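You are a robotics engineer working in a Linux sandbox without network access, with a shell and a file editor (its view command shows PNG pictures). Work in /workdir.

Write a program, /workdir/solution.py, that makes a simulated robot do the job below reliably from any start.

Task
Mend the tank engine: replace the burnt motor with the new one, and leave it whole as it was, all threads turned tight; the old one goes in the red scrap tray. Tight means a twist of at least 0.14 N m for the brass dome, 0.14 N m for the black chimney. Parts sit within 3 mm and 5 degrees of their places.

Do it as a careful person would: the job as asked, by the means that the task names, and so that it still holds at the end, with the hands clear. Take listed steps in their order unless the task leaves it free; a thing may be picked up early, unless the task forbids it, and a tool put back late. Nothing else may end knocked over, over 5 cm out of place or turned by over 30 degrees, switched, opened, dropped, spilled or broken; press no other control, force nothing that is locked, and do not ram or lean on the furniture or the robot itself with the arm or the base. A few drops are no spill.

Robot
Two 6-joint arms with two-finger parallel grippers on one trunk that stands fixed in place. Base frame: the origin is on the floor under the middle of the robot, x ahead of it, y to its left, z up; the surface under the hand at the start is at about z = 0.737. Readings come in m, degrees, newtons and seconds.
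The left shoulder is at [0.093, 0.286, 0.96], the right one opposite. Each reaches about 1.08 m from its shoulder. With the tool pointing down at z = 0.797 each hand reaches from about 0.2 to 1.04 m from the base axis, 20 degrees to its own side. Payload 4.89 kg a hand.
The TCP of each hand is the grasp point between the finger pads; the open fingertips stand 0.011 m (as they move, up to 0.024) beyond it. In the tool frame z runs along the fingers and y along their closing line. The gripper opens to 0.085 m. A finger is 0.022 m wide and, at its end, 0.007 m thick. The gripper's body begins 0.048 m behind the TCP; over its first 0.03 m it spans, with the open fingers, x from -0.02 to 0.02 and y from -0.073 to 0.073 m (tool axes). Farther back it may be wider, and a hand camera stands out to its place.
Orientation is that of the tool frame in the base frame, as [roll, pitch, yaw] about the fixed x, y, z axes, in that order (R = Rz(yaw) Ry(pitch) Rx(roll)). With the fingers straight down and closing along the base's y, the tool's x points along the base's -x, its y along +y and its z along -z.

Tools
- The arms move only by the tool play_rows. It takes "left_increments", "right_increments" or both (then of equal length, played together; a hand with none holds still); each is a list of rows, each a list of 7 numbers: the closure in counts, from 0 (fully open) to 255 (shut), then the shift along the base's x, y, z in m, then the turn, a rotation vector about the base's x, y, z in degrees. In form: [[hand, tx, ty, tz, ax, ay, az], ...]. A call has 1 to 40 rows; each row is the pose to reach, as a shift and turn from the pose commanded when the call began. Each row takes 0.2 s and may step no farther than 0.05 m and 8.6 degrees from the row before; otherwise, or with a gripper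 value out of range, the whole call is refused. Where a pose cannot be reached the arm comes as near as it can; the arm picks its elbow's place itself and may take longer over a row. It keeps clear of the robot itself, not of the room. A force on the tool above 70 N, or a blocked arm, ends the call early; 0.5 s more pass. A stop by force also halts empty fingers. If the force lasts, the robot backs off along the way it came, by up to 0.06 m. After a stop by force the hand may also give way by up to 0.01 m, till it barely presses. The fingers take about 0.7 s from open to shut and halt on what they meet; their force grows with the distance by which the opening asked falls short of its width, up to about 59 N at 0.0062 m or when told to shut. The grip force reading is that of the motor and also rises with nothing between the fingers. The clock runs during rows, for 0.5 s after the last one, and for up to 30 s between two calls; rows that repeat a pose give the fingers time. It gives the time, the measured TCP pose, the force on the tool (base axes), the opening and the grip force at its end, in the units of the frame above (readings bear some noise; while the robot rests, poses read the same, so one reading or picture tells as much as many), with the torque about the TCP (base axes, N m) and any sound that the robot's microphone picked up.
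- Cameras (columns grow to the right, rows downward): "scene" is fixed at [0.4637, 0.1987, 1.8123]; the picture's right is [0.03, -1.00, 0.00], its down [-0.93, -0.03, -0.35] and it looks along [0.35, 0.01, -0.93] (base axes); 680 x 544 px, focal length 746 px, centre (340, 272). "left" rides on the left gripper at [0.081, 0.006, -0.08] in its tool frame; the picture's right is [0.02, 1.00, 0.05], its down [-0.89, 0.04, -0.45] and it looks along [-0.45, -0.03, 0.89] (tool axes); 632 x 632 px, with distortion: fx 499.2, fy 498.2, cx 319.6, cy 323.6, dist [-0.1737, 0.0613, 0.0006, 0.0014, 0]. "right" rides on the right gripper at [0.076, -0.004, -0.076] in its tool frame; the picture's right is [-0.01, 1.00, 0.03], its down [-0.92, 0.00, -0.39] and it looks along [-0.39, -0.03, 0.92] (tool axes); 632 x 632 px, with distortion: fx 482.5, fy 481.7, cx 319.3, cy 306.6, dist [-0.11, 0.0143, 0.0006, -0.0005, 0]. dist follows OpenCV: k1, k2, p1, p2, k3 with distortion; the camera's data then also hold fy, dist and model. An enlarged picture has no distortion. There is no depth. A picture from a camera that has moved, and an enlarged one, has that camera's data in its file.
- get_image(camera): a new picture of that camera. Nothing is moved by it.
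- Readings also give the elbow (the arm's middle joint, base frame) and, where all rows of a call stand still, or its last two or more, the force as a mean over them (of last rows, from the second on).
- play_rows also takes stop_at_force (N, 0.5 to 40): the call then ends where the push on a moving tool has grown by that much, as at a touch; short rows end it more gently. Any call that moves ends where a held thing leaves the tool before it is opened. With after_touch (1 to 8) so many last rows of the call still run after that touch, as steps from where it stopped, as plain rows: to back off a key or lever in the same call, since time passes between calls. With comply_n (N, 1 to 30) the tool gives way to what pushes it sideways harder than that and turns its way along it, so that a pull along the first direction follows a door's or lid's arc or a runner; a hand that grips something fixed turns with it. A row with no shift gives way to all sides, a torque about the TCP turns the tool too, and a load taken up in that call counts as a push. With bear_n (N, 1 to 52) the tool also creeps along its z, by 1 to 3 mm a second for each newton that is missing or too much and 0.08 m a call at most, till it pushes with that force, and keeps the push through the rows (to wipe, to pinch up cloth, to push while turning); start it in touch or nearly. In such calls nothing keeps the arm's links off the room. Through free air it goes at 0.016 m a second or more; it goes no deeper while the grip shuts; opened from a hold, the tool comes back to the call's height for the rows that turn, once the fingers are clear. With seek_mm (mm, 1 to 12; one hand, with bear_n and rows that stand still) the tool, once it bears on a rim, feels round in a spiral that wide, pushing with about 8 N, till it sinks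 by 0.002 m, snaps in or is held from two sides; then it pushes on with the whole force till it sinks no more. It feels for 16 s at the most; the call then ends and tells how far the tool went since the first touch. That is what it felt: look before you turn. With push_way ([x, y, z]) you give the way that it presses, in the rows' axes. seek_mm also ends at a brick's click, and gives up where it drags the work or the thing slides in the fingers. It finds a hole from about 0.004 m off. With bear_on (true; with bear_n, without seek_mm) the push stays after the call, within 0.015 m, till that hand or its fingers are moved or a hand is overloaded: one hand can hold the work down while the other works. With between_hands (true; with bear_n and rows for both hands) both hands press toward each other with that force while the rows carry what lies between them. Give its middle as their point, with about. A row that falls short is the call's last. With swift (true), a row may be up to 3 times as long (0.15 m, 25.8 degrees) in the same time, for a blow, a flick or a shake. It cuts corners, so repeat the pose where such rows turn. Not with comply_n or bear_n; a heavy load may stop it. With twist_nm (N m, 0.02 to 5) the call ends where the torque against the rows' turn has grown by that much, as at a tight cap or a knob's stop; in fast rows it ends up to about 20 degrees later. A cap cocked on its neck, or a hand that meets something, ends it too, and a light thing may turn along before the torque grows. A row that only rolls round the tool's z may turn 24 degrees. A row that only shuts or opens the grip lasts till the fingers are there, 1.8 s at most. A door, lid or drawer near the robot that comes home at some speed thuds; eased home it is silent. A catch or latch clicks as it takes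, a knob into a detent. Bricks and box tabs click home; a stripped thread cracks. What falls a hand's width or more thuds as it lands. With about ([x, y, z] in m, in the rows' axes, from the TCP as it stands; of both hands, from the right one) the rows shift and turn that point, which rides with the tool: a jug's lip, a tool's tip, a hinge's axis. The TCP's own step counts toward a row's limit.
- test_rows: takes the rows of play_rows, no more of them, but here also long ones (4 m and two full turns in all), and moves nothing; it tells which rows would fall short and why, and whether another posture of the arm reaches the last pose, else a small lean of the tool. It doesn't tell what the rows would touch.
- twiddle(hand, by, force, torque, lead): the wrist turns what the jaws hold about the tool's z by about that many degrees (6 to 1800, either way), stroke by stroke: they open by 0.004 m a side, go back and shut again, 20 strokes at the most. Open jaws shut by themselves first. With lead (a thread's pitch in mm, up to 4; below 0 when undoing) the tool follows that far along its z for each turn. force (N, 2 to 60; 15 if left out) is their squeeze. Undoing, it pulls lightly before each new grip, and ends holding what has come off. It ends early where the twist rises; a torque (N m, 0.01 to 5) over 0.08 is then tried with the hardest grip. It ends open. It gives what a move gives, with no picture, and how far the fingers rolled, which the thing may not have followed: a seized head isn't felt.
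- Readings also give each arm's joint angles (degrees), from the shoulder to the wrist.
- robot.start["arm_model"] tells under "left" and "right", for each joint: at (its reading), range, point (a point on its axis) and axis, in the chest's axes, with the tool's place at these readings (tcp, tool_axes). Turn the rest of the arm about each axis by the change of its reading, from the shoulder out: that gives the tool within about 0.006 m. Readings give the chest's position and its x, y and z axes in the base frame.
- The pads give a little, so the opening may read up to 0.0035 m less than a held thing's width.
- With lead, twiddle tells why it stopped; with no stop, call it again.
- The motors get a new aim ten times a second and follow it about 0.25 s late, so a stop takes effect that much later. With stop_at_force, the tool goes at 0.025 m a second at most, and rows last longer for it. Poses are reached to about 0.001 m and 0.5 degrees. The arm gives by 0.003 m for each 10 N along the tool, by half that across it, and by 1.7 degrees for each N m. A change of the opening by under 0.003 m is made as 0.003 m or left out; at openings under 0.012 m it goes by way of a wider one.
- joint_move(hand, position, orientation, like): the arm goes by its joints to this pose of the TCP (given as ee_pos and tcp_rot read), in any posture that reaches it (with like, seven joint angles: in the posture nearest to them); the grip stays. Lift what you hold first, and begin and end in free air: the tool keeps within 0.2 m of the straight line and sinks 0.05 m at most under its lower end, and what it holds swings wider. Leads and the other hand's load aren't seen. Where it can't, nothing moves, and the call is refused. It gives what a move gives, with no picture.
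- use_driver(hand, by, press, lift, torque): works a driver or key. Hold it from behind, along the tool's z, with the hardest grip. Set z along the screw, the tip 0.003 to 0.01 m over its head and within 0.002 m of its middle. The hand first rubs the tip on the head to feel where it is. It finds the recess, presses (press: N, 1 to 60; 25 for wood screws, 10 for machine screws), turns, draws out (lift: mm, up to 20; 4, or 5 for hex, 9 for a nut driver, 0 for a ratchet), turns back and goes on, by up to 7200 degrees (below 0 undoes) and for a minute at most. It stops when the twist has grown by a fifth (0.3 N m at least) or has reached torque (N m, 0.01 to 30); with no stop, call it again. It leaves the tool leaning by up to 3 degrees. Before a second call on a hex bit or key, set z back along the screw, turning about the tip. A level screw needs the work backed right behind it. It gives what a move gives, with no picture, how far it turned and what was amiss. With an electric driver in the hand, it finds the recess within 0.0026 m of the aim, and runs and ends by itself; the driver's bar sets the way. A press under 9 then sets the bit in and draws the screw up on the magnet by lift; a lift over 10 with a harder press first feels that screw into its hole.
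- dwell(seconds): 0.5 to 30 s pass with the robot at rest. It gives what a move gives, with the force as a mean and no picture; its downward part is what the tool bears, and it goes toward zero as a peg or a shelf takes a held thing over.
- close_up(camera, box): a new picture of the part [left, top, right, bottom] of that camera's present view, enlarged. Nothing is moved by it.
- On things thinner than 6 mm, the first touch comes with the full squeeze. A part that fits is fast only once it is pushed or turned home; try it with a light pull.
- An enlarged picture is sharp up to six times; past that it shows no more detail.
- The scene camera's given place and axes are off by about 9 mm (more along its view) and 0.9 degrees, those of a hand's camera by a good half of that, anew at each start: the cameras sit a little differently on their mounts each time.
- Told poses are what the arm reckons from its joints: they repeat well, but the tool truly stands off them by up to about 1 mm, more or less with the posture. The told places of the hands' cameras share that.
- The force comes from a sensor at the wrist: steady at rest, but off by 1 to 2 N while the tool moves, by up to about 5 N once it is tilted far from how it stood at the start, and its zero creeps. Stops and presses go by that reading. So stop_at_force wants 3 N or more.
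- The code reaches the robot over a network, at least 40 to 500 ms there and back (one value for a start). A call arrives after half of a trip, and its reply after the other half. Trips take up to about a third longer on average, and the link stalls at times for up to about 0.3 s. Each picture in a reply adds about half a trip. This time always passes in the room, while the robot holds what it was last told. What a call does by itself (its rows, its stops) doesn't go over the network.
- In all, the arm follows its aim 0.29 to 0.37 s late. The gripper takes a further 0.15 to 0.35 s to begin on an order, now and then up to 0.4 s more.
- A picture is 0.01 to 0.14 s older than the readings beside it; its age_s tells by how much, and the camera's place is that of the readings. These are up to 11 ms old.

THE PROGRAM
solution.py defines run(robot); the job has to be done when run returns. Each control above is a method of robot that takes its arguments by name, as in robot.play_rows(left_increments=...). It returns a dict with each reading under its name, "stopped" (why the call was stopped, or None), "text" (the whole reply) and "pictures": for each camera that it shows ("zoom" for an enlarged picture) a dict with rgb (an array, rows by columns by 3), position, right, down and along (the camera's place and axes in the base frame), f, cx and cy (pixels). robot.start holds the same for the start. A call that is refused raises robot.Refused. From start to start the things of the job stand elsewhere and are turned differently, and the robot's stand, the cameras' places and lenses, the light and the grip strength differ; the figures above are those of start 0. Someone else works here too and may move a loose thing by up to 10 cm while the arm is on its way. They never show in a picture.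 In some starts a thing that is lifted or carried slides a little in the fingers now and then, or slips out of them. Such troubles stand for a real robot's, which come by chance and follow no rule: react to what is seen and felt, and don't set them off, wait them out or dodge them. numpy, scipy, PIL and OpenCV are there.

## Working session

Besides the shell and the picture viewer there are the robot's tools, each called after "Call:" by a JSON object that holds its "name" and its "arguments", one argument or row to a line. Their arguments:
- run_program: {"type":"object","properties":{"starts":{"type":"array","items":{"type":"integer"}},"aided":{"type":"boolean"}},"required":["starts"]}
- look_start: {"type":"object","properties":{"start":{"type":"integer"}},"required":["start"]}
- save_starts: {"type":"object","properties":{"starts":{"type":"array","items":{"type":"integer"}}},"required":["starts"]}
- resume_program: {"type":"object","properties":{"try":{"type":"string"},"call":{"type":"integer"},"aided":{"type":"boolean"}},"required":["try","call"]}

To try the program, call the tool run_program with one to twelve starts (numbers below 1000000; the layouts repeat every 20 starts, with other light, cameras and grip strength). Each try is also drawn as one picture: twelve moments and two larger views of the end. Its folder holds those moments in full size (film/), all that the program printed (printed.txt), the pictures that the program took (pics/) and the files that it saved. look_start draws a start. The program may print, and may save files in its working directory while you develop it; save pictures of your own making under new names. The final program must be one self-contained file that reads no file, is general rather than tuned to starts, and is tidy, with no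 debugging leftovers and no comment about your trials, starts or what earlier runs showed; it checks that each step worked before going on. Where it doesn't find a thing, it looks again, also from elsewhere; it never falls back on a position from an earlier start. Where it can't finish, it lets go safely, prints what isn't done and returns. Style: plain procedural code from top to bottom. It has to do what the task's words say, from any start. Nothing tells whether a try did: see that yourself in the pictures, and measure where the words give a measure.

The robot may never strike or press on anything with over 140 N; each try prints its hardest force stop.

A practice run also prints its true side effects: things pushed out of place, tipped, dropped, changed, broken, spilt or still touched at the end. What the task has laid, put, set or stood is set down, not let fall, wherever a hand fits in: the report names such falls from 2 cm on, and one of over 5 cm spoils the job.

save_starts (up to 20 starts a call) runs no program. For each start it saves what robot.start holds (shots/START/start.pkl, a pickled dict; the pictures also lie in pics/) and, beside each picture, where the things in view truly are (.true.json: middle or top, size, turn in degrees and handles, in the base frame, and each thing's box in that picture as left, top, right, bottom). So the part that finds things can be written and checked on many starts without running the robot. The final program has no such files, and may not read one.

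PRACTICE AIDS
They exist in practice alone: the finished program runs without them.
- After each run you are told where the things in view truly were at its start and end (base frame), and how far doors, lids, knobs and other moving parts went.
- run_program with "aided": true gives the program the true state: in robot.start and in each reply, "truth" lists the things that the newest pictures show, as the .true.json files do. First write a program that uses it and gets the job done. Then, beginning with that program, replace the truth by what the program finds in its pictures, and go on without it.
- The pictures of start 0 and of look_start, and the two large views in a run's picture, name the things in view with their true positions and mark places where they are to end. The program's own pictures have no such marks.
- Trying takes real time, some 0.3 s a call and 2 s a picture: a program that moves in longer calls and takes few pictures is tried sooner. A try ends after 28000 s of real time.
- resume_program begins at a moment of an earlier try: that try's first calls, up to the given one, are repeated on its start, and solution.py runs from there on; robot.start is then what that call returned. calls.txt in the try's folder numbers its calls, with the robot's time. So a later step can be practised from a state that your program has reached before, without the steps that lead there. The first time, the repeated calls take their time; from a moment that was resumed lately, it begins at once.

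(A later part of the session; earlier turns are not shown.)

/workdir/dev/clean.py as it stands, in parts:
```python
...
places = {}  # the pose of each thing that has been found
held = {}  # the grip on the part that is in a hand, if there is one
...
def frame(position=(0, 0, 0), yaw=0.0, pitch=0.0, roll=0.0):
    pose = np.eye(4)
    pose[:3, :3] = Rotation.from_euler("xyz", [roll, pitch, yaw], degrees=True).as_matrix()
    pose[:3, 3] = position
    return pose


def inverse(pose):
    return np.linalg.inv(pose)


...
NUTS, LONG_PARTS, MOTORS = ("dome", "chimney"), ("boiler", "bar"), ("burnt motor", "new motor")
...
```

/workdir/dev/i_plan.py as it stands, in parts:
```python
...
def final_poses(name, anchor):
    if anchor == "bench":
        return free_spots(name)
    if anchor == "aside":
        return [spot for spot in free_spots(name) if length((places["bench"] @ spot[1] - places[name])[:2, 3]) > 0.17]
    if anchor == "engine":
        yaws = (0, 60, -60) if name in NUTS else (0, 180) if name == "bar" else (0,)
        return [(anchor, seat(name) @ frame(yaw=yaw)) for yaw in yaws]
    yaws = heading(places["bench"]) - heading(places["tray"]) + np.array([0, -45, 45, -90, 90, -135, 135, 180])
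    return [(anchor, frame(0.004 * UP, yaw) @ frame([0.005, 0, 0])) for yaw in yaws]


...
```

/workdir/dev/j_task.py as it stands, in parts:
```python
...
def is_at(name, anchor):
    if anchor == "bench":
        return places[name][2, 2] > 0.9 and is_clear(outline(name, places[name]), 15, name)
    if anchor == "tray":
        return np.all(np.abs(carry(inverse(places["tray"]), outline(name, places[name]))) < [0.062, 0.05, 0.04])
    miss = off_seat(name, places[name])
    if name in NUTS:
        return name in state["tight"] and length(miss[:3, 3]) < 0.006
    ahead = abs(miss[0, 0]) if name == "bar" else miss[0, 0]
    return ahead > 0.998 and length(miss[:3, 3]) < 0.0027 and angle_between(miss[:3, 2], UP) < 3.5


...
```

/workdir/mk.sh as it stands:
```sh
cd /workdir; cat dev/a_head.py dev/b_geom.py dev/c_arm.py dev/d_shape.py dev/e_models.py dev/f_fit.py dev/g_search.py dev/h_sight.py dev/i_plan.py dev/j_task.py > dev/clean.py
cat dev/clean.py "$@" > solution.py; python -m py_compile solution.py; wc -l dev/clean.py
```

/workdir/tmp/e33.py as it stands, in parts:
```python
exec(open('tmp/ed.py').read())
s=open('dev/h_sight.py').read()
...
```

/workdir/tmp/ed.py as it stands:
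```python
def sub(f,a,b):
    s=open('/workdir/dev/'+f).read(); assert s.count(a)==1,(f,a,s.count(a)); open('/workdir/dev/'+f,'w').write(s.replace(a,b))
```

```bash
cd /workdir && cat dev/h_sight.py
```

```text
# ---------------------------------------------------------------- the cameras

def camera_pose(picture):
    axes = Rotation.from_matrix(np.transpose([picture["right"], picture["down"], picture["along"]]))
    return moved(frame(picture["position"]), turn=axes.as_rotvec(degrees=True))


def view_of(picture, camera):
    view = {"fy": picture["f"], "dist": np.zeros(5), **picture, "pose": camera_pose(picture), "screens": [],
            "smooth": cv2.GaussianBlur(picture["rgb"].astype(np.float32), (0, 0), 0.8)}
    if camera in HANDS:
        view["tool"] = view["pose"] @ inverse(state["told mount"][camera])
        view["pose"] = view["tool"] @ state["mount"][camera]
        view["opening"] = 1000 * float(reading(camera, "gripper_width"))
        view["screens"] = [(fingers_model(view["opening"]), inverse(state["mount"][camera]) @ scaled())]
    return view


def look(camera):
    return view_of(state["robot"].get_image(camera=camera)["pictures"][camera], camera)


def look_closely(hand, point, radius):
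    lens = view_of(state["robot"].start["pictures"][hand], hand)
    seen = carry(inverse(tool(hand) @ state["mount"][hand]), [point])
    size = np.array(lens["rgb"].shape[1::-1])
    half = int(np.clip(radius * lens["f"] / seen[0, 2], size.min() / 12, size.min() / 2))
    x, y = map(int, np.clip(pixels(lens, seen)[0], half, size - half))
    reply = state["robot"].close_up(camera=hand, box=[x - half, y - half, x + half, y + half])
    return view_of(reply["pictures"]["zoom"], hand)


def calibrate(hand):
    """Find how a hand's camera truly sits on it, from pictures of its own finger pads."""
    views = []
    for _ in range(3):
        for opening in (0.02, 0.06):
            set_jaws(hand, opening)
            views.append(look(hand))
        results = []
        for depth in (0, -0.014, 0.014):
            mount = state["told mount"][hand] @ frame([0, 0, depth])
            items = [(view, pads_model(view["opening"]),
                      lambda n: inverse(mount @ nudged(np.eye(4), n)) @ scaled(), []) for view in views]
            numbers, shares = fit(items, [0.005, 0.005, 0.012, 0.5, 0.5, 0.5], 0.012)
            results.append((np.mean(shares), mount @ nudged(np.eye(4), numbers)))
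        share, state["mount"][hand] = max(results, key=lambda result: result[0])
        if share > 0.72:
            return
        glide(hand, moved(tool(hand), [-0.05, 0, 0], 40 * UP))
    raise RuntimeError("the %s camera does not show the fingers clearly" % hand)


# ---------------------------------------------------------------- keeping track of things

def seat(name):
    """A part's place in the engine's frame."""
    return frame(carry(scaled(state["scale"]), PARTS[name]["seat"]), -90 if name in NUTS else 0)


def off_seat(name, pose):
    return inverse(places["engine"] @ seat(name)) @ pose


def on_engine(name, pose):
    return length(off_seat(name, pose)[:2, 3]) < 0.012 and off_seat(name, pose)[2, 2] > 0.95


def fitted_parts():
    return [name for name in PARTS if name in places and name != held.get("name") and on_engine(name, places[name])]


def model_of(name):
    """A thing's model; the engine's takes in the parts that are on it."""
    if name != "engine":
        return MODELS[name]
    parts = fitted_parts() if name in places else ["boiler", *NUTS]
    return assembly((MODELS[name], np.eye(4)), *[(MODELS[part], frame(PARTS[part]["seat"])) for part in parts])


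def places_with(name, pose):
    """All places as they are with one thing at this pose; the engine takes its parts along."""
    riders = fitted_parts() if name == "engine" else []
    return {**places, **{part: pose @ inverse(places[name]) @ places[part] for part in riders}, name: pose}


def in_the_way(name, pose):
    """The (model, pose) pairs that may hide a thing that has this pose."""
    return [(MODELS[thing], place) for thing, place in places_with(name, pose).items()
            if thing not in (name, "bench", "tray")]


def is_clear(points, margin, *without):
    """Whether the points keep a margin (mm, sideways) from all known things but these."""
    margin = np.array([margin, margin, 0.5])
    for name in set(places) - set(without):
        local = carry(inverse(places[name] @ scaled(state["scale"])), points)
        boxes = KEEP_OUT if name == "bench" else MODELS[name]["boxes"]
        if np.all((local > boxes[:, :1] - margin) & (local < boxes[:, 1:] + margin), axis=2).any():
            return False
    return True


def bulk(name, pose):
    """Points that fill a thing's bounding box."""
    return carry(pose @ scaled(state["scale"]), MODELS[name]["bulk"])


def could_rest(name, pose):
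    """Whether a loose part could be at this pose: outside other things, and neither sunk nor afloat."""
    if name not in PARTS or name == held.get("name") or on_engine(name, pose):
        return True
    local = bulk(name, inverse(places["engine"]) @ pose)
    borne = -0.08 < local[:, 2].min() < -0.035 or np.all(np.abs(local.mean(0)[:2] + [0.01, 0]) < [0.075, 0.03])
    return borne and is_clear([bulk(name, pose).mean(0)], 5, name, "tray")


def best_match(view, name, starts):
    """The pose at which a thing matches a view best, sought from (pose, slack) pairs; and that match."""
    sized = name != "tray" and "engine" in places
    model = MODELS[name] if sized else model_of(name)
    exposed = 0 if name in ("engine", held.get("name")) else 0.55
    best_pose, best = None, 0.0
    for start, slack in starts:
        pose, _, match = refine([view], model, start, slack if sized else UNSIZED, in_the_way(name, start), exposed)
        if match > best + (0.15 if name == "engine" else 0.03) and could_rest(name, pose):
            best_pose, best = pose, match
    return best_pose, best


def match_near(view, name, guesses):
    """The best pose and match of a thing near these guesses. A held part may have swung in the jaws."""
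    starts = [(guess, CLOSE) for guess in guesses[:1]] + [(guess, LEVEL) for guess in guesses]
    starts += [(moved(guess, shift), LEVEL) for guess in guesses[:1] for shift in ring(0.004, 0, count=4)[1:]]
    starts += [(guess, ROUGH) for guess in guesses]
    starts += [(view["tool"] @ frame(pitch=swing) @ inverse(held["grasp"]), ROUGH)
               for swing in (-10, 10, -20, 20, -30, 30) if name == held.get("name")]
    return best_match(view, name, starts)


def sight(view, name, guesses, rivals=()):
    """Note where a thing is in a view, if it is near a guess; tell whether it is.

    Rivals are guesses that have it on another face. Their outlines can be much the same, so they
    have to match clearly better.
    """
    pose, match = match_near(view, name, guesses)
    if rivals:
        rival_pose, rival_match = match_near(view, name, rivals)
        if rival_match > match + 0.12:
            pose, match = rival_pose, rival_match
    if match < GOOD_MATCH[name]:
        return False
    if name == held.get("name"):
        held["grasp"] = inverse(pose) @ view["tool"]
    places.update(places_with(name, pose))
    return True


def rolled_over(name, pose):
    """A part's pose after a quarter turn about its length: upright, if it lay on its side."""
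    middle = frame(bulk(name, np.eye(4)).mean(0))
    poses = [pose @ middle @ frame(roll=roll) @ inverse(middle) for roll in (90, -90)]
    return max(poses, key=lambda rolled: rolled[2, 2])


def inspect(hand, name):
    """Look at a thing from where the hand is; tell whether it is there.

    A boiler in the hand can hide the engine, which then keeps the place measured just before.
    """
    large, fitted = name in ("engine", "tray", *LONG_PARTS), name in fitted_parts()
    view = look(hand) if large or fitted else None
    if fitted:
        sight(view, "engine", [places["engine"]])
    if not large:
        view = look_closely(hand, carry(places[name], 0.014 * UP), 0.042)
    rivals = [rolled_over(name, places[name])] if name in MOTORS and not held else []
    return sight(view, name, [places[name]], rivals) or (name, held.get("name")) == ("engine", "boiler")


def rests(name):
    """The ways in which a thing may rest, the usual one first: attitudes, and a height from the deck."""
    yaws = np.arange(0, 180 if name in ("bar", "tray") else 360, 7.5)
    upright = [frame(yaw=180)] if name in NUTS else [frame(yaw=yaw) for yaw in yaws]
    if name not in PARTS:
        return [(upright, 0 if name == "engine" else -0.055)]
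    if name in NUTS:
        fallen = [frame(yaw=yaw, roll=93) for yaw in yaws] + [frame(roll=180)]
    else:
        rolls = (90, -90, 180) if name == "boiler" else (90,)
        fallen = [frame(yaw=yaw, roll=roll) for roll in rolls for yaw in yaws]
    return [(upright, -0.055), (fallen, -0.055), (upright, 0)] + [(fallen, 0)] * (name != "boiler")


def candidates(view, name, spot, radius, attitudes, height):
    """Where near a spot a view seems to show a thing, leaving out the drawings on the leaflet."""
    if "bench" not in places:
        return search(view, model_of(name), attitudes, np.r_[spot, TABLE_HEIGHT + 0.063], radius)
    poses = search(view, model_of(name), attitudes, np.r_[spot, places["bench"][2, 3] + height], radius)
    return [pose for pose in poses
            if -0.38 < (inverse(places["bench"]) @ pose)[1, 3] < 0.2 and could_rest(name, pose)]


def clusters(poses, radius):
    """The poses in groups that lie together, in the order given."""
    groups = []
    while poses:
        near = [length((pose - poses[0])[:2, 3]) < radius for pose in poses]
        groups.append([pose for pose, is_near in zip(poses, near) if is_near])
        poses = [pose for pose, is_near in zip(poses, near) if not is_near]
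    return groups


def spots_to_search(name, near):
    """Where a thing was last, where the scene camera seems to show it, then all over the table."""
    yield from near
    for hand in HANDS:
        retire(hand)
    for group in clusters(candidates(look("scene"), name, (0.72, 0), 0.6, *rests(name)[0]), 0.1)[:3]:
        yield group[0][:2, 3]
    table = grid((0.8, 0.55), np.linspace(-0.56, 0.56, 5), [0])[:, :2]
    yield from sorted(table, key=lambda spot: length(spot - [*near, (0.8, 0)][0]))


def likely_poses(view, name, spot):
    """Poses at which a thing matches a view: its last one, over its seat, or at rest near a spot."""
    guesses = [places[name]] if name in places else []
    if guesses and name in PARTS:
        way = np.linspace(0, PARTS[name]["way"][-1], 6) / 1000
        guesses += [places["engine"] @ moved(seat(name), shift) for shift in way]
    starts = [(guess, slack) for guess in guesses for slack in (LEVEL, ROUGH)]
    for rest in rests(name):
        guesses = candidates(view, name, spot, 0.22, *rest)
        starts += [(guess, LEVEL) for guess in guesses[:6]] + [(guess, ROUGH) for guess in guesses[:2]]
    matches = [best_match(view, name, [start]) for start in starts]
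    return [pose for pose, match in sorted(matches, key=lambda pair: -pair[1]) if match > 0.45]


def find(name, *near):
    """Search for a thing from above until a hand's camera shows it clearly."""
    for spot in spots_to_search(name, near):
        hand = nearest_hand(spot)
        travel(hand, aloft(hand, hand_down([max(spot[0] - 0.06, 0.36), spot[1], TABLE_HEIGHT + 0.315], 180)))
        if hand != held.get("hand"):
            set_jaws(hand, FULL_OPENING)
        view = look(hand)
        for group in clusters(likely_poses(view, name, spot), 0.045)[:3]:
            if name in PARTS:
                middle = bulk(name, group[0]).mean(0)
                view = look_closely(hand, middle, 0.11 if name in LONG_PARTS else 0.05)
                group += [frame(middle, 180) @ frame(-middle) @ group[0], rolled_over(name, group[0])]
            if sight(view, name, [pose for pose in group if pose[2, 2] > 0.7],
                     [pose for pose in group if pose[2, 2] <= 0.7]):
                return
    raise RuntimeError("the %s was not found" % name)


def views_around(pose):
    """Views of the engine from its side, from behind and from the front."""
    hand, views = nearest_hand(pose[:2, 3]), []
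    state["opening"][hand] = FULL_OPENING
    for yaw in (-170, -10, -90):
        travel(hand, aloft(hand, hand_down(pose[:3, 3], heading(pose) + yaw)))
        views.append(look(hand))
    return views[::-1]


def survey_engine():
    """Find the engine and measure its size and height."""
    for _ in range(3):
        find("engine")
        guess = places.pop("engine")
        slack = (0.012, 0.012, 0.5, 3, 0.03, 0)
        pose, state["scale"], match = refine(views_around(guess), model_of("engine"), guess, slack)
        if match > JOINT_MATCH:
            places.update({name: pose @ seat(name) for name in PARTS if name != "new motor"})
            places.update(engine=pose, bench=frame(pose[:3, 3], heading(pose)))
            state["safe height"] = pose[2, 3] + 0.135
            return
        state["scale"] = 1.0
    raise RuntimeError("the engine could not be measured")


def check_engine():
    """Measure anew how the engine stands, since a twist or a push can rock it on its rails."""
    guess, slack = places["engine"], (0.004, 0.003, 2, 2, 0, 0)
    pose, _, match = refine(views_around(guess), MODELS["engine"], guess, slack, in_the_way("engine", guess))
    if match > JOINT_MATCH:
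        places.update(places_with("engine", pose))
        state["twisted"] = False
    else:
        find("engine", guess[:2, 3])
```

```bash
cd /workdir && python - <<'E'
exec(open('tmp/ed.py').read())
sub('h_sight.py','''        return False
    if name == held.get("name"):
        held["grasp"] = inverse(pose) @ view["tool"]
''','''        return False
    if name == "bar" and pose[:3, 0] @ places[name][:3, 0] < 0:
        pose = pose @ frame(yaw=180)  # its ends look alike, so it is taken to have turned the least
    if name == held.get("name"):
        held["grasp"] = inverse(pose) @ view["tool"]
''')
sub('i_plan.py','''        yaws = (0, 60, -60) if name in NUTS else (0, 180) if name == "bar" else (0,)
''','''        yaws = (0, 60, -60) if name in NUTS else (0,)
''')
sub('j_task.py','''    ahead = abs(miss[0, 0]) if name == "bar" else miss[0, 0]
    return ahead > 0.998 and length''','''    return miss[0, 0] > 0.998 and length''')
E
sh mk.sh dev/z_log.py && python tmp/lint.py | head -3; cat tmp/t18.py; cat dev/z_slip.py
```

```text
1513 dev/clean.py
unused top: {'run'}
clear_hands unused set() undefined {'trouble'} shadows set()
run unused set() undefined {'trouble'} shadows set()
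# planner Monte Carlo with moved things and noisy grasps
import pickle,glob,json,time,sys
exec(open('tmp/lib.py').read()); exec(compile(open('dev/clean.py').read(),'dev/clean.py','exec'))
from multiprocessing import Pool
def one(n):
    rng=np.random.default_rng(n+int(sys.argv[1]))
    class Rb: start=pickle.load(open('shots/%d/start.pkl'%n,'rb'))
    T={**truths(n+20),**truths(n)}
    for R in glob.glob('runs/0[01][09]_start%d'%n):
        for e in load(R):
            for x in e['truth']: T.setdefault(x['name'],x)
    s=T['saddle tank boiler']['size'][0]/.151; state.update(robot=Rb,readings=Rb.start,scale=s); o='%2d'%n; tm=0
    f=lambda k:frame([*T[k]['centre'][:2],T[k]['foot_top_z'][0]],T[k]['yaw'])
    def shove(name):
        for _ in range(50):
            a=rng.uniform(0,6.28); d=rng.uniform(.04,.1); p=moved(places[name],[d*np.cos(a),d*np.sin(a),0],rng.uniform(-10,10)*UP)
            body = grid(*np.linspace(MODELS[name]["points"].min(0), MODELS[name]["points"].max(0), 8).T)
            if is_clear(carry(p@scaled(s),body),15,name) and p[0,3]<0.98: places[name]=p; return
    for rep in range(int(sys.argv[2])):
        places.clear(); E=f('saddle tank boiler')@frame([.0085,0,0]); places.update(engine=E,bench=E); places.update({k:E@seat(k) for k in PARTS}); places['new motor']=f('new motor')@frame([.0055,0,0])
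        places['tray']=f('red scrap tray') if 'red scrap tray' in T else frame(T['engine scrap']['top'],T['engine scrap']['yaw'])
        if rep%2: shove('tray')
        for name,a in STEPS:
            w=None
            for k in range(6):
                if rep and k<2 and name not in fitted_parts() and rng.random()<.6: shove(name)
                t=time.time(); g=choose_grip(name,a); tm=max(tm,time.time()-t)
                if g is None: w='nogrip'; break
                held.update(g); held['grasp']=g['grasp']@nudged(np.eye(4),rng.normal(0,1,6)*[.001,.0003,.001,.5,.5,.5])
                w,p=next(((w,p) for op in goals(name,a) for w,p in op if workable(held,places[w]@p,w)),('noplace',None)); held.clear()
                if p is None: break
                places[name]=places[w]@p
                if w==a: break
            if w!=a: o+=' FAIL %s>%s %s %s;'%(name,a,w,((inverse(E)@places[name])[:2,3]*1000).round()); break
            if k>1 or k and not rep: o+=' %s%d'%(name[:3],k)
    return o+' max %.1fs'%tm
with Pool(2) as P: print('\n'.join(P.map(one,range(20),1)))

_rng = np.random.default_rng(); _arm = {"t": None, "steps": None}
_take0, _play0, _bring0 = take, play, bring
def bring(name, anchor):
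    if _arm["steps"] is None: _arm["steps"] = [STEPS[k] for k in _rng.choice(10, 4, replace=False)]
    _arm["t"] = _rng.uniform(0.5, 5.5) if (name, anchor) in _arm["steps"] else None
    _arm["t0"] = None
    return _bring0(name, anchor)
def play(hand, rows, **k):
    if held and _arm["t"] is not None:
        if _arm["t0"] is None: _arm["t0"] = state["readings"]["clock"]
        n = max(0, int((_arm["t0"] + _arm["t"] - state["readings"]["clock"]) / 0.2))
        if n < len(rows):
            _log("Error SLIP", held["name"], "%.1f" % _arm["t"]); _arm["t"] = None
            c = int(255 * (1 - (held["width"] + 0.012) / 0.085))
            _play0(hand, rows[:n] + [[c] + r[1:] for r in rows[n:n + 3]]); _play0(hand, [[c, 0, 0, 0, 0, 0, 0]] * 2); _play0(hand, [row(hand)])
            return True
    return _play0(hand, rows, **k)
```

```bash
cd /workdir && sed 's/rng.uniform(-10,10)\*UP/(rng.uniform(-90,90) if name=="bar" else rng.uniform(-10,10))*UP/' tmp/t18.py > tmp/t42.py && timeout 560 python tmp/t42.py 700 3
```

```text
 0 max 1.0s
 1 max 0.7s
 2 bur1 max 3.3s
 3 bur1 max 2.2s
 4 max 0.7s
 5 bur1 max 3.0s
 6 max 1.3s
 7 max 0.5s
 8 max 1.3s
 9 max 0.7s
10 max 0.6s
11 FAIL bar>engine nogrip [-124. -224.]; max 0.7s
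12 bur1 max 2.9s
13 bur1 max 2.8s
14 bur1 max 2.9s
15 max 0.8s
16 max 0.7s
17 bur1 max 3.5s
18 max 0.7s
19 max 0.7s
```

Call:
{"name": "run_program", "arguments": {
  "starts": [102,111]
}}

```text
start 102: the program ran to its end; ended at 714 s after 334 calls; force stops 0; side effects: none; picture: runs/023_start102/film.png
truly, at the start (base frame, m): new motor middle [0.709, -0.339, 0.759], turned -97.0 degrees; saddle tank boiler middle [0.832, -0.158, 0.824], turned -101.0 degrees; brass dome middle [0.839, -0.126, 0.861], turned -101.0 degrees; black chimney middle [0.823, -0.206, 0.867], turned 48.0 degrees; engine scrap top [0.951, 0.123, 0.753], turned -57.0 degrees; tank engine chassis middle [0.837, -0.133, 0.813], turned -101.0 degrees
truly, at the end (base frame, m): saddle tank boiler middle [0.832, -0.157, 0.824], turned -101.0 degrees; brass dome middle [0.839, -0.125, 0.861], turned -106.0 degrees; black chimney middle [0.822, -0.206, 0.867], turned 90.0 degrees; burnt motor middle [0.95, 0.124, 0.763], turned -146.0 degrees; engine scrap top [0.951, 0.123, 0.753], turned -57.0 degrees
The engine is mended, both nuts are tight and the burnt motor is in the scrap tray.

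start 111: the program ran to its end; ended at 680 s after 323 calls; force stops 0; side effects: none; picture: runs/023_start111/film.png
truly, at the start (base frame, m): new motor middle [0.539, -0.388, 0.764], turned -147.0 degrees; saddle tank boiler middle [0.705, -0.18, 0.832], turned -98.0 degrees; brass dome middle [0.709, -0.148, 0.869], turned 32.0 degrees; black chimney middle [0.698, -0.229, 0.875], turned -98.0 degrees; engine scrap top [0.802, 0.076, 0.763], turned 6.0 degrees; tank engine chassis middle [0.708, -0.156, 0.821], turned -98.0 degrees; red scrap tray middle [0.802, 0.076, 0.771], turned 6.0 degrees
truly, at the end (base frame, m): saddle tank boiler middle [0.704, -0.179, 0.832], turned -98.0 degrees; brass dome middle [0.709, -0.147, 0.869], turned 136.0 degrees; black chimney middle [0.698, -0.227, 0.875], turned -22.0 degrees; burnt motor middle [0.803, 0.077, 0.773], turned -98.0 degrees; engine scrap top [0.802, 0.076, 0.763], turned 6.0 degrees
The engine is mended, both nuts are tight and the burnt motor is in the scrap tray.
```

```bash
cd /workdir && python dev/summ.py 023 12 | cut -c1-200; grep -h "is_at bar" runs/023_*/out.txt; sed 's/_arm\["steps"\] = \[STEPS\[k\] for k in _rng.choice(10, 4, replace=False)\]/_arm["steps"] = [STEPS[_rng.choice([3, 6])], STEPS[_rng.choice([0, 1, 2, 4, 5, 7, 8, 9])]]/' dev/z_slip.py > dev/z_slip2.py; grep -c "3, 6" dev/z_slip2.py; cp dev/clean.py dev/clean_v6.py; sh mk.sh dev/z_log.py dev/z_slip2.py
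```

```text
023_start102 713.4 twist 0.38 0.29 seat 0.3 1.5 0.5 0.6 0.5  
      74.0 FOUND new motor (198.6 -86.2 -48.3 4.0 t0.2) 20s m0.88
023_start111 680.1 twist 0.41 0.36 seat 0.7 0.5 0.8 0.4 0.3  
      new m>eng 322.6 v34 new motor match 0.04 d (0.6 0.8 -0.1 0.7 t0.2)
      328.1 FOUND new motor (237.8 -226.2 -63.9 -47.0 t3.2) 6s m0.95
      new m>eng 328.1 take False
      new m>eng 349.9 v40 new motor match 0.98 d (0.5 0.0 2.6 -0.2 t3.1)
      dome>eng 463.6 v58 engine match 0.79 d (-0.3 0.2 0.3 -0.1 t0.1)
 297.3   is_at bar bench True (-196.0 -211.4 -62.4 | yaw -0.1 tilt 0.4)
 446.4   is_at bar engine True (-1.2 -0.2 -0.9 | yaw 0.3 tilt 0.2)
 288.6   is_at bar bench True (-193.9 -209.5 -59.7 | yaw -0.1 tilt 0.4)
 409.1   is_at bar engine True (0.2 0.4 0.3 | yaw 0.2 tilt 0.3)
1
1513 dev/clean.py
```

Call:
{"name": "run_program", "arguments": {
  "starts": [112,113,114,115,116,117,119,120,121,122,123,131]
}}

```text
start 112: the program ran to its end; ended at 917 s after 437 calls; force stops 0; side effects: none; picture: runs/024_start112/film.png
truly, at the start (base frame, m): new motor middle [0.689, -0.339, 0.761], turned -133.0 degrees; saddle tank boiler middle [0.806, -0.112, 0.823], turned -91.0 degrees; brass dome middle [0.806, -0.08, 0.86], turned 118.0 degrees; black chimney middle [0.805, -0.16, 0.866], turned -131.0 degrees; engine scrap top [0.869, 0.157, 0.755], turned -169.0 degrees; tank engine chassis middle [0.806, -0.087, 0.813], turned -91.0 degrees; engine project board middle [0.825, -0.088, 0.767], turned -91.0 degrees
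truly, at the end (base frame, m): brass clamp bar middle [0.806, -0.118, 0.824], turned -91.0 degrees; saddle tank boiler middle [0.805, -0.111, 0.823], turned -91.0 degrees; brass dome middle [0.806, -0.079, 0.859], turned -153.0 degrees; black chimney middle [0.805, -0.159, 0.865], turned 119.0 degrees; burnt motor middle [0.87, 0.159, 0.765], turned -91.0 degrees; engine scrap top [0.869, 0.157, 0.755], turned -169.0 degrees
The engine is mended, both nuts are tight and the burnt motor is in the scrap tray.

start 113: the program ran to its end; ended at 872 s after 355 calls; force stops 0; side effects: engine clamp was dropped, not set down; picture: runs/024_start113/film.png
truly, at the start (base frame, m): new motor middle [0.763, -0.36, 0.765], turned 18.0 degrees; saddle tank boiler middle [0.818, -0.151, 0.83], turned -93.0 degrees; brass dome middle [0.82, -0.118, 0.867], turned -93.0 degrees; black chimney middle [0.815, -0.2, 0.873], turned -93.0 degrees; engine scrap top [0.899, 0.115, 0.759], turned 21.0 degrees; red scrap tray middle [0.899, 0.115, 0.766], turned 21.0 degrees; tank engine chassis middle [0.819, -0.126, 0.819], turned -93.0 degrees
truly, at the end (base frame, m): new motor middle [0.817, -0.156, 0.814], turned -93.0 degrees; brass clamp bar middle [0.773, -0.115, 0.761], turned -95.0 degrees; saddle tank boiler middle [0.609, -0.128, 0.768], turned -93.0 degrees; brass dome middle [0.721, -0.285, 0.767], turned -59.0 degrees; black chimney middle [0.74, 0.056, 0.772], turned -55.0 degrees; burnt motor middle [0.899, 0.115, 0.769], turned -94.0 degrees; engine scrap top [0.899, 0.115, 0.759], turned 21.0 degrees
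Stopped: the bar did not get to the engine. Not done: bar to the engine, boiler to the engine, dome to the engine, chimney to the engine.

start 114: the program ran to its end; ended at 703 s after 357 calls; force stops 0; side effects: engine clamp was dropped, not set down; picture: runs/024_start114/film.png
truly, at the start (base frame, m): new motor middle [0.66, -0.299, 0.756], turned -82.0 degrees; saddle tank boiler middle [0.793, -0.129, 0.82], turned -101.0 degrees; brass dome middle [0.799, -0.097, 0.857], turned 162.0 degrees; black chimney middle [0.784, -0.176, 0.862], turned -101.0 degrees; engine scrap top [0.928, 0.156, 0.75], turned 121.0 degrees
truly, at the end (base frame, m): saddle tank boiler middle [0.792, -0.127, 0.82], turned -101.0 degrees; brass dome middle [0.799, -0.096, 0.856], turned -62.0 degrees; black chimney middle [0.783, -0.175, 0.862], turned -3.0 degrees; burnt motor middle [0.928, 0.158, 0.76], turned -101.0 degrees; engine scrap top [0.928, 0.156, 0.75], turned 121.0 degrees
The engine is mended, both nuts are tight and the burnt motor is in the scrap tray.

start 115: the program ran to its end; ended at 677 s after 351 calls; force stops 0; side effects: none; picture: runs/024_start115/film.png
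truly, at the start (base frame, m): new motor middle [0.764, -0.048, 0.767], turned 31.0 degrees; saddle tank boiler middle [0.729, 0.172, 0.826], turned -75.0 degrees; brass dome middle [0.721, 0.203, 0.863], turned -75.0 degrees; black chimney middle [0.741, 0.126, 0.868], turned -147.0 degrees; engine scrap top [0.744, 0.454, 0.761], turned 22.0 degrees; tank engine chassis middle [0.722, 0.196, 0.816], turned -75.0 degrees; red scrap tray middle [0.744, 0.454, 0.769], turned 22.0 degrees; engine project board middle [0.751, 0.203, 0.773], turned -78.0 degrees
truly, at the end (base frame, m): saddle tank boiler middle [0.726, 0.171, 0.826], turned -79.0 degrees; brass dome middle [0.72, 0.202, 0.863], turned -3.0 degrees; black chimney middle [0.735, 0.124, 0.867], turned -30.0 degrees; burnt motor middle [0.744, 0.454, 0.771], turned -75.0 degrees; engine scrap top [0.744, 0.454, 0.761], turned 22.0 degrees; red scrap tray middle [0.744, 0.454, 0.769], turned 22.0 degrees
The engine is mended, both nuts are tight and the burnt motor is in the scrap tray.

start 116: the program ran to its end; ended at 635 s after 339 calls; force stops 0; side effects: none; picture: runs/024_start116/film.png
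truly, at the start (base frame, m): new motor middle [0.674, -0.043, 0.748], turned 84.0 degrees; saddle tank boiler middle [0.795, 0.151, 0.826], turned -81.0 degrees; brass dome middle [0.79, 0.184, 0.864], turned -81.0 degrees; black chimney middle [0.803, 0.103, 0.87], turned -143.0 degrees; engine scrap top [0.822, 0.46, 0.756], turned -112.0 degrees; tank engine chassis middle [0.791, 0.176, 0.815], turned -81.0 degrees; red scrap tray middle [0.822, 0.46, 0.764], turned -112.0 degrees; engine project board middle [0.81, 0.179, 0.768], turned -81.0 degrees
truly, at the end (base frame, m): saddle tank boiler middle [0.795, 0.152, 0.826], turned -81.0 degrees; brass dome middle [0.79, 0.185, 0.864], turned 68.0 degrees; black chimney middle [0.802, 0.103, 0.869], turned -115.0 degrees; burnt motor middle [0.823, 0.461, 0.766], turned -81.0 degrees; engine scrap top [0.822, 0.46, 0.756], turned -112.0 degrees
The engine is mended, both nuts are tight and the burnt motor is in the scrap tray.

start 117: the program ran to its end; ended at 613 s after 327 calls; force stops 0; side effects: none; picture: runs/024_start117/film.png
truly, at the start (base frame, m): new motor middle [0.714, -0.464, 0.77], turned -160.0 degrees; saddle tank boiler middle [0.767, -0.295, 0.836], turned -101.0 degrees; brass dome middle [0.774, -0.262, 0.875], turned -12.0 degrees; black chimney middle [0.758, -0.345, 0.881], turned -40.0 degrees; engine scrap top [0.907, -0.015, 0.763], turned -55.0 degrees; tank engine chassis middle [0.772, -0.269, 0.825], turned -101.0 degrees
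truly, at the end (base frame, m): saddle tank boiler middle [0.767, -0.294, 0.836], turned -101.0 degrees; brass dome middle [0.774, -0.26, 0.875], turned 152.0 degrees; black chimney middle [0.757, -0.343, 0.881], turned 130.0 degrees; burnt motor middle [0.909, -0.013, 0.774], turned -101.0 degrees; engine scrap top [0.907, -0.015, 0.763], turned -55.0 degrees
The engine is mended, both nuts are tight and the burnt motor is in the scrap tray.

start 119: the program ran to its end; ended at 752 s after 375 calls; force stops 0; side effects: none; picture: runs/024_start119/film.png
truly, at the start (base frame, m): new motor middle [0.71, -0.182, 0.752], turned -2.0 degrees; saddle tank boiler middle [0.852, 0.024, 0.828], turned -88.0 degrees; brass dome middle [0.851, 0.056, 0.865], turned 145.0 degrees; black chimney middle [0.854, -0.023, 0.87], turned -88.0 degrees; engine scrap top [0.9, 0.318, 0.759], turned -94.0 degrees; tank engine chassis middle [0.851, 0.049, 0.817], turned -88.0 degrees; red scrap tray middle [0.9, 0.318, 0.767], turned -94.0 degrees; engine project board middle [0.87, 0.05, 0.771], turned -88.0 degrees
truly, at the end (base frame, m): brass clamp bar middle [0.852, 0.017, 0.828], turned -88.0 degrees; saddle tank boiler middle [0.852, 0.025, 0.828], turned -88.0 degrees; brass dome middle [0.851, 0.057, 0.864], turned -62.0 degrees; black chimney middle [0.853, -0.022, 0.87], turned -13.0 degrees; burnt motor middle [0.9, 0.32, 0.769], turned -88.0 degrees; engine scrap top [0.9, 0.318, 0.759], turned -94.0 degrees
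The engine is mended, both nuts are tight and the burnt motor is in the scrap tray.

start 120: the program ran to its end; ended at 985 s after 425 calls; force stops 0; side effects: none; picture: runs/024_start120/film.png
truly, at the start (base frame, m): new motor middle [0.78, -0.102, 0.761], turned 21.0 degrees; saddle tank boiler middle [0.815, 0.175, 0.828], turned -75.0 degrees; brass dome middle [0.806, 0.208, 0.867], turned 55.0 degrees; black chimney middle [0.828, 0.126, 0.872], turned -75.0 degrees; engine scrap top [0.808, 0.504, 0.755], turned -125.0 degrees; tank engine chassis middle [0.808, 0.201, 0.816], turned -75.0 degrees
truly, at the end (base frame, m): saddle tank boiler middle [0.815, 0.174, 0.828], turned -75.0 degrees; brass dome middle [0.806, 0.208, 0.866], turned -113.0 degrees; black chimney middle [0.827, 0.125, 0.872], turned 81.0 degrees; burnt motor middle [0.809, 0.505, 0.765], turned -75.0 degrees; engine scrap top [0.808, 0.504, 0.755], turned -125.0 degrees
The engine is mended, both nuts are tight and the burnt motor is in the scrap tray.

start 121: the program ran to its end; ended at 759 s after 351 calls; force stops 0; side effects: none; picture: runs/024_start121/film.png
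truly, at the start (base frame, m): new motor middle [0.604, -0.366, 0.756], turned -135.0 degrees; saddle tank boiler middle [0.698, -0.129, 0.821], turned -93.0 degrees; brass dome middle [0.7, -0.096, 0.858], turned -93.0 degrees; black chimney middle [0.695, -0.178, 0.864], turned -164.0 degrees; engine scrap top [0.788, 0.162, 0.75], turned 56.0 degrees; tank engine chassis middle [0.7, -0.104, 0.81], turned -93.0 degrees; engine project board middle [0.719, -0.105, 0.762], turned -93.0 degrees; red scrap tray middle [0.788, 0.162, 0.758], turned 56.0 degrees
truly, at the end (base frame, m): brass clamp bar middle [0.698, -0.138, 0.821], turned -94.0 degrees; saddle tank boiler middle [0.698, -0.13, 0.821], turned -94.0 degrees; brass dome middle [0.7, -0.097, 0.858], turned -56.0 degrees; black chimney middle [0.695, -0.179, 0.864], turned -81.0 degrees; burnt motor middle [0.79, 0.164, 0.76], turned -93.0 degrees; engine scrap top [0.788, 0.162, 0.75], turned 56.0 degrees
The engine is mended, both nuts are tight and the burnt motor is in the scrap tray.

start 122: the program ran to its end; ended at 1004 s after 516 calls; force stops 0; side effects: none; picture: runs/024_start122/film.png
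truly, at the start (base frame, m): new motor middle [0.709, -0.339, 0.759], turned -97.0 degrees; saddle tank boiler middle [0.832, -0.158, 0.824], turned -101.0 degrees; brass dome middle [0.839, -0.126, 0.861], turned -101.0 degrees; black chimney middle [0.823, -0.206, 0.867], turned 48.0 degrees; engine scrap top [0.951, 0.123, 0.753], turned -57.0 degrees; tank engine chassis middle [0.837, -0.133, 0.813], turned -101.0 degrees
truly, at the end (base frame, m): new motor middle [0.832, -0.163, 0.808], turned -102.0 degrees; brass clamp bar middle [0.831, -0.167, 0.824], turned -101.0 degrees; saddle tank boiler middle [0.832, -0.16, 0.824], turned -102.0 degrees; brass dome middle [0.838, -0.127, 0.861], turned -98.0 degrees; black chimney middle [0.822, -0.207, 0.867], turned 95.0 degrees; burnt motor middle [0.951, 0.123, 0.763], turned -56.0 degrees; engine scrap top [0.951, 0.123, 0.753], turned -57.0 degrees
The engine is mended, both nuts are tight and the burnt motor is in the scrap tray.

start 123: the program ran to its end; ended at 661 s after 352 calls; force stops 0; side effects: none; picture: runs/024_start123/film.png
truly, at the start (base frame, m): new motor middle [0.712, -0.357, 0.77], turned 79.0 degrees; saddle tank boiler middle [0.767, -0.154, 0.832], turned -98.0 degrees; brass dome middle [0.771, -0.122, 0.868], turned -98.0 degrees; black chimney middle [0.76, -0.201, 0.874], turned 131.0 degrees; engine scrap top [0.88, 0.108, 0.764], turned 170.0 degrees
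truly, at the end (base frame, m): saddle tank boiler middle [0.766, -0.153, 0.832], turned -99.0 degrees; brass dome middle [0.771, -0.122, 0.868], turned 127.0 degrees; black chimney middle [0.759, -0.2, 0.874], turned 3.0 degrees; burnt motor middle [0.879, 0.109, 0.773], turned -98.0 degrees; engine scrap top [0.88, 0.108, 0.764], turned 170.0 degrees
The engine is mended, both nuts are tight and the burnt motor is in the scrap tray.

start 131: the program ran to its end; ended at 1096 s after 500 calls; force stops 0; side effects: none; picture: runs/024_start131/film.png
truly, at the start (base frame, m): new motor middle [0.539, -0.388, 0.764], turned -147.0 degrees; saddle tank boiler middle [0.705, -0.18, 0.832], turned -98.0 degrees; brass dome middle [0.709, -0.148, 0.869], turned 32.0 degrees; black chimney middle [0.698, -0.229, 0.875], turned -98.0 degrees; engine scrap top [0.802, 0.076, 0.763], turned 6.0 degrees; tank engine chassis middle [0.708, -0.156, 0.821], turned -98.0 degrees
truly, at the end (base frame, m): new motor middle [0.704, -0.184, 0.817], turned -97.0 degrees; brass clamp bar middle [0.704, -0.188, 0.833], turned -98.0 degrees; saddle tank boiler middle [0.524, -0.146, 0.771], turned -97.0 degrees; brass dome middle [0.621, -0.136, 0.77], turned 102.0 degrees; black chimney middle [0.61, -0.219, 0.776], turned -59.0 degrees; burnt motor middle [0.804, 0.076, 0.773], turned -98.0 degrees; engine scrap top [0.802, 0.076, 0.763], turned 6.0 degrees
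Stopped: the boiler did not get to the engine. Not done: boiler to the engine, dome to the engine, chimney to the engine.
```

```bash
cd /workdir && grep -n "SLIP" runs/024_start131/out.txt; awk '/BRING \(.boiler., .engine/{p=1} p' runs/024_start131/out.txt | cut -c1-170 | head -70
```

```text
85: 269.9 Error SLIP bar 4.3
199: 459.8 Error SLIP boiler 2.6
 446.4 BRING ('boiler', 'engine')
 446.4   grip right (0.0 0.0 37.6 | yaw 0.0 tilt 0.0) 0.02
 450.6     v55 boiler match 0.83 (498.1 -150.0 744.7 | yaw -97.4 tilt 0.3) d (-0.1 0.1 -0.0 | yaw -0.0 tilt 0.1) 
 459.8   take True
 459.8 Error SLIP boiler 2.6
 462.3       TEXT right {} [ 0.3  0.1 -0.7] heard: thud
 465.5   FIND ('boiler', array([ 0.6349, -0.1751]), array([ 0.4849, -0.1751]), array([ 0.88348515, -0.18687929]))
 470.5     v56 boiler match 0.41 (502.1 -146.8 741.8 | yaw -94.9 tilt 0.3) d (-3.7 3.6 -2.9 | yaw 2.5 tilt 0.0) 
 470.5     v56 boiler match 0.38 (502.1 -146.8 746.3 | yaw -94.9 tilt 0.4) d (-3.7 3.6 1.7 | yaw 2.5 tilt 0.5) 
 470.5     v56 boiler match 0.28 (704.7 -185.7 817.5 | yaw -96.5 tilt 0.1) d (-1.3 1.1 10.5 | yaw 0.8 tilt 0.0) 
 470.5     v56 boiler match 0.21 (706.2 -184.6 815.5 | yaw -94.8 tilt 1.5) d (-2.6 2.3 8.6 | yaw 2.5 tilt 1.6) 
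 470.5     v56 boiler match 0.27 (705.4 -186.4 820.5 | yaw -98.7 tilt 0.1) d (-1.4 1.8 -2.2 | yaw -1.4 tilt 0.0) 
 470.5     v56 boiler match 0.27 (705.5 -186.5 820.6 | yaw -98.8 tilt 0.5) d (-1.3 1.9 -2.1 | yaw -1.5 tilt 0.5) 
 470.5     v56 boiler match 0.17 (698.4 -186.7 854.3 | yaw -97.9 tilt 0.1) d (-0.8 -5.1 15.8 | yaw -0.5 tilt 0.0) 
 470.5     v56 boiler match 0.18 (704.5 -194.3 852.3 | yaw -96.3 tilt 3.8) d (6.0 1.9 13.8 | yaw 1.0 tilt 3.8) 
 470.5     v56 boiler match 0.19 (701.0 -187.5 859.7 | yaw -98.0 tilt 0.2) d (-1.1 -2.5 5.4 | yaw -0.6 tilt 0.0) 
 470.5     v56 boiler match 0.18 (700.2 -194.8 858.6 | yaw -98.5 tilt 1.8) d (6.3 -2.3 4.2 | yaw -1.1 tilt 1.7) 
 470.5     v56 boiler match 0.24 (698.2 -190.2 862.8 | yaw -99.0 tilt 0.1) d (1.3 -4.9 -7.3 | yaw -1.7 tilt 0.1) 
 470.5     v56 boiler match 0.17 (697.4 -190.9 864.9 | yaw -96.3 tilt 4.1) d (2.1 -5.5 -5.2 | yaw 1.0 tilt 4.3) 
 470.5     v56 boiler match 0.12 (701.1 -194.3 888.1 | yaw -92.3 tilt 0.1) d (4.4 -1.4 2.2 | yaw 5.1 tilt 0.0) 
 470.5     v56 boiler match 0.13 (688.4 -197.7 897.5 | yaw -98.8 tilt 2.1) d (9.3 -13.6 11.5 | yaw -1.5 tilt 2.0) 
 470.5     v56 boiler match 0.52 (486.7 -145.4 747.1 | yaw -94.6 tilt 0.0) d (-2.1 0.7 -4.4 | yaw -4.6 tilt 0.0) 
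 470.5     v56 boiler match 0.52 (486.7 -145.5 747.2 | yaw -94.6 tilt 0.0) d (-2.1 0.4 -4.3 | yaw 2.9 tilt 0.0) 
 470.5     v56 boiler match 0.26 (817.2 -90.4 752.8 | yaw -97.5 tilt 0.0) d (0.7 0.5 1.4 | yaw -0.0 tilt 0.0) 
 470.5     v56 boiler match 0.14 (716.6 -5.8 752.1 | yaw 91.4 tilt 0.0) d (1.1 1.1 0.7 | yaw 1.4 tilt 0.0) 
 470.5     v56 boiler match 0.00 None d None 
 470.5     v56 boiler match 0.25 (882.2 -330.4 750.1 | yaw -129.9 tilt 0.0) d (1.2 -0.1 -1.4 | yaw -2.4 tilt 0.0) 
 470.5     v56 boiler match 0.53 (487.0 -145.4 747.0 | yaw -94.6 tilt 0.6) d (-2.1 1.0 -4.5 | yaw -4.6 tilt 0.6) 
 470.5     v56 boiler match 0.53 (487.0 -145.3 746.9 | yaw -94.7 tilt 0.6) d (-2.3 0.7 -4.6 | yaw 2.8 tilt 0.6) 
 470.5     v56 boiler match 0.40 (487.1 -144.8 797.0 | yaw -91.5 tilt 180.0) d (-2.8 -1.1 6.7 | yaw 1.5 tilt 0.0) 
 470.5     v56 boiler match 0.40 (511.7 -145.6 771.7 | yaw -91.3 tilt 90.0) d (0.8 -5.0 1.9 | yaw -0.0 tilt 1.3) 
 470.5     v56 boiler match 0.00 None d None 
 470.5     v56 boiler match 0.34 (650.5 -229.5 806.3 | yaw -7.3 tilt 180.0) d (-0.6 2.1 -2.6 | yaw -0.2 tilt 0.0) 
 470.5     v56 boiler match 0.26 (635.8 -226.2 800.1 | yaw 175.1 tilt 180.0) d (1.6 -1.7 3.6 | yaw -2.6 tilt 0.0) 
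 470.5     v56 boiler match 0.03 (825.8 -155.2 780.1 | yaw -90.9 tilt 90.0) d (-0.6 3.3 -0.7 | yaw -0.0 tilt 0.9) 
 470.5     v56 boiler match 0.45 (487.3 -144.6 797.7 | yaw -91.5 tilt 175.8) d (-3.0 -1.3 6.0 | yaw 1.5 tilt 4.2) 
 470.5     v56 boiler match 0.44 (512.0 -145.6 771.9 | yaw -91.6 tilt 91.4) d (0.9 -4.8 1.6 | yaw -0.5 tilt 2.1) 
 470.5     v56 boiler match 0.00 None d None 
 470.5     v56 boiler match 0.00 None d None 
 470.5     v57 boiler match 0.52 (486.9 -143.3 743.9 | yaw -94.9 tilt 2.8) d (-2.1 -0.3 -3.0 | yaw -0.3 tilt 2.6) 
 479.7     v58 boiler match 0.45 (502.0 -146.7 746.4 | yaw -94.8 tilt 0.3) d (-3.8 3.5 1.7 | yaw 2.6 tilt 0.0) 
 479.7     v58 boiler match 0.48 (502.2 -147.2 746.0 | yaw -95.1 tilt 0.8) d (-3.4 3.7 1.3 | yaw 2.3 tilt 0.8) 
 479.7     v58 boiler match 0.23 (703.7 -186.4 814.3 | yaw -96.6 tilt 0.1) d (-0.5 0.2 7.4 | yaw 0.7 tilt 0.0) 
 479.7     v58 boiler match 0.33 (711.6 -181.3 810.1 | yaw -99.8 tilt 2.8) d (-6.6 7.4 3.2 | yaw -2.4 tilt 2.7) 
 479.7     v58 boiler match 0.23 (704.8 -186.2 818.3 | yaw -95.0 tilt 0.1) d (-1.5 1.2 -4.5 | yaw 2.3 tilt 0.0) 
 479.7     v58 boiler match 0.28 (694.0 -188.2 822.3 | yaw -96.7 tilt 1.8) d (1.9 -9.3 -0.4 | yaw 0.7 tilt 2.0) 
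 479.7     v58 boiler match 0.14 (703.2 -191.7 837.5 | yaw -98.0 tilt 0.1) d (3.5 0.3 -1.0 | yaw -0.6 tilt 0.0) 
 479.7     v58 boiler match 0.20 (703.8 -190.3 843.9 | yaw -92.7 tilt 5.0) d (2.0 0.7 5.4 | yaw 4.6 tilt 4.9) 
 479.7     v58 boiler match 0.09 (699.3 -188.7 852.0 | yaw -100.4 tilt 0.1) d (0.4 -4.0 -2.3 | yaw -3.1 tilt 0.0) 
 479.7     v58 boiler match 0.20 (700.8 -178.9 852.0 | yaw -101.8 tilt 2.9) d (-9.5 -3.7 -2.3 | yaw -4.4 tilt 2.8) 
 479.7     v58 boiler match 0.16 (701.4 -187.2 864.8 | yaw -98.2 tilt 0.1) d (-2.1 -2.1 -5.3 | yaw -0.9 tilt 0.0) 
 479.7     v58 boiler match 0.18 (700.9 -185.6 865.5 | yaw -101.2 tilt 2.2) d (-3.6 -2.8 -4.6 | yaw -3.9 tilt 2.1) 
 479.7     v58 boiler match 0.35 (705.9 -185.6 886.8 | yaw -102.2 tilt 0.1) d (-4.9 2.2 0.9 | yaw -4.9 tilt 0.0) 
 479.7     v58 boiler match 0.49 (711.4 -186.5 882.6 | yaw -102.7 tilt 1.4) d (-4.7 7.8 -3.3 | yaw -5.3 tilt 1.4) 
 479.7     v58 boiler match 0.70 (473.6 -145.5 750.6 | yaw -95.0 tilt 0.0) d (0.7 -0.2 -0.9 | yaw 2.5 tilt 0.0) 
 479.7     v58 boiler match 0.68 (473.4 -145.2 748.5 | yaw -93.7 tilt 0.0) d (0.4 -0.5 -3.0 | yaw -3.7 tilt 0.0) 
 479.7     v58 boiler match 0.24 (535.2 -64.7 753.3 | yaw 15.0 tilt 0.0) d (0.6 -0.1 1.9 | yaw -0.0 tilt 0.0) 
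 479.7     v58 boiler match 0.24 (534.0 -53.9 751.9 | yaw 23.1 tilt 0.0) d (2.0 -1.0 0.4 | yaw 0.6 tilt 0.0) 
 479.7     v58 boiler match 0.78 (472.5 -144.3 748.6 | yaw -94.0 tilt 4.9) d (-0.3 -1.4 -2.9 | yaw 3.5 tilt 4.9) 
 479.7     v58 boiler match 0.75 (472.4 -143.7 747.2 | yaw -92.5 tilt 4.0) d (-1.0 -1.5 -4.2 | yaw -2.5 tilt 4.0) 
 479.7     v58 boiler match 0.95 (468.3 -143.6 796.0 | yaw -94.7 tilt 180.0) d (-1.9 -5.2 7.7 | yaw -2.8 tilt 0.0) 
 479.7     v58 boiler match 0.64 (490.4 -146.8 775.9 | yaw -94.9 tilt 90.0) d (-1.1 -0.9 -2.7 | yaw 0.0 tilt 2.6) 
 479.7     v58 boiler match 0.00 None d None 
 479.7     v58 boiler match 0.43 (635.5 -224.9 805.4 | yaw 177.1 tilt 180.0) d (-1.7 0.1 -1.6 | yaw -4.6 tilt 0.0) 
 479.7     v58 boiler match 0.31 (531.7 -76.4 779.9 | yaw -9.2 tilt 90.0) d (-0.0 3.2 0.6 | yaw -0.0 tilt 1.7) 
 479.7     v58 boiler match 0.09 (649.3 -226.1 801.5 | yaw 176.9 tilt 180.0) d (1.2 1.2 2.2 | yaw -4.4 tilt 0.0) 
 479.7     v58 boiler match 0.95 (468.4 -143.5 795.9 | yaw -94.8 tilt 179.7) d (-2.0 -5.3 7.8 | yaw -2.7 tilt 0.3) 
 479.7     v58 boiler match 0.81 (490.7 -146.2 772.9 | yaw -95.3 tilt 87.1) d (-1.7 -3.8 -2.9 | yaw 1.2 tilt 3.6) 
 479.7     v58 boiler match 0.37 (677.7 -174.5 806.6 | yaw -97.5 tilt 0.0) d (-0.6 -0.3 0.1 | yaw -0.0 tilt 0.0) 
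 479.7     v58 boiler match 0.40 (678.2 -173.1 807.1 | yaw -95.8 tilt 2.5) d (-2.0 0.0 0.6 | yaw 1.7 tilt 2.5) 
```

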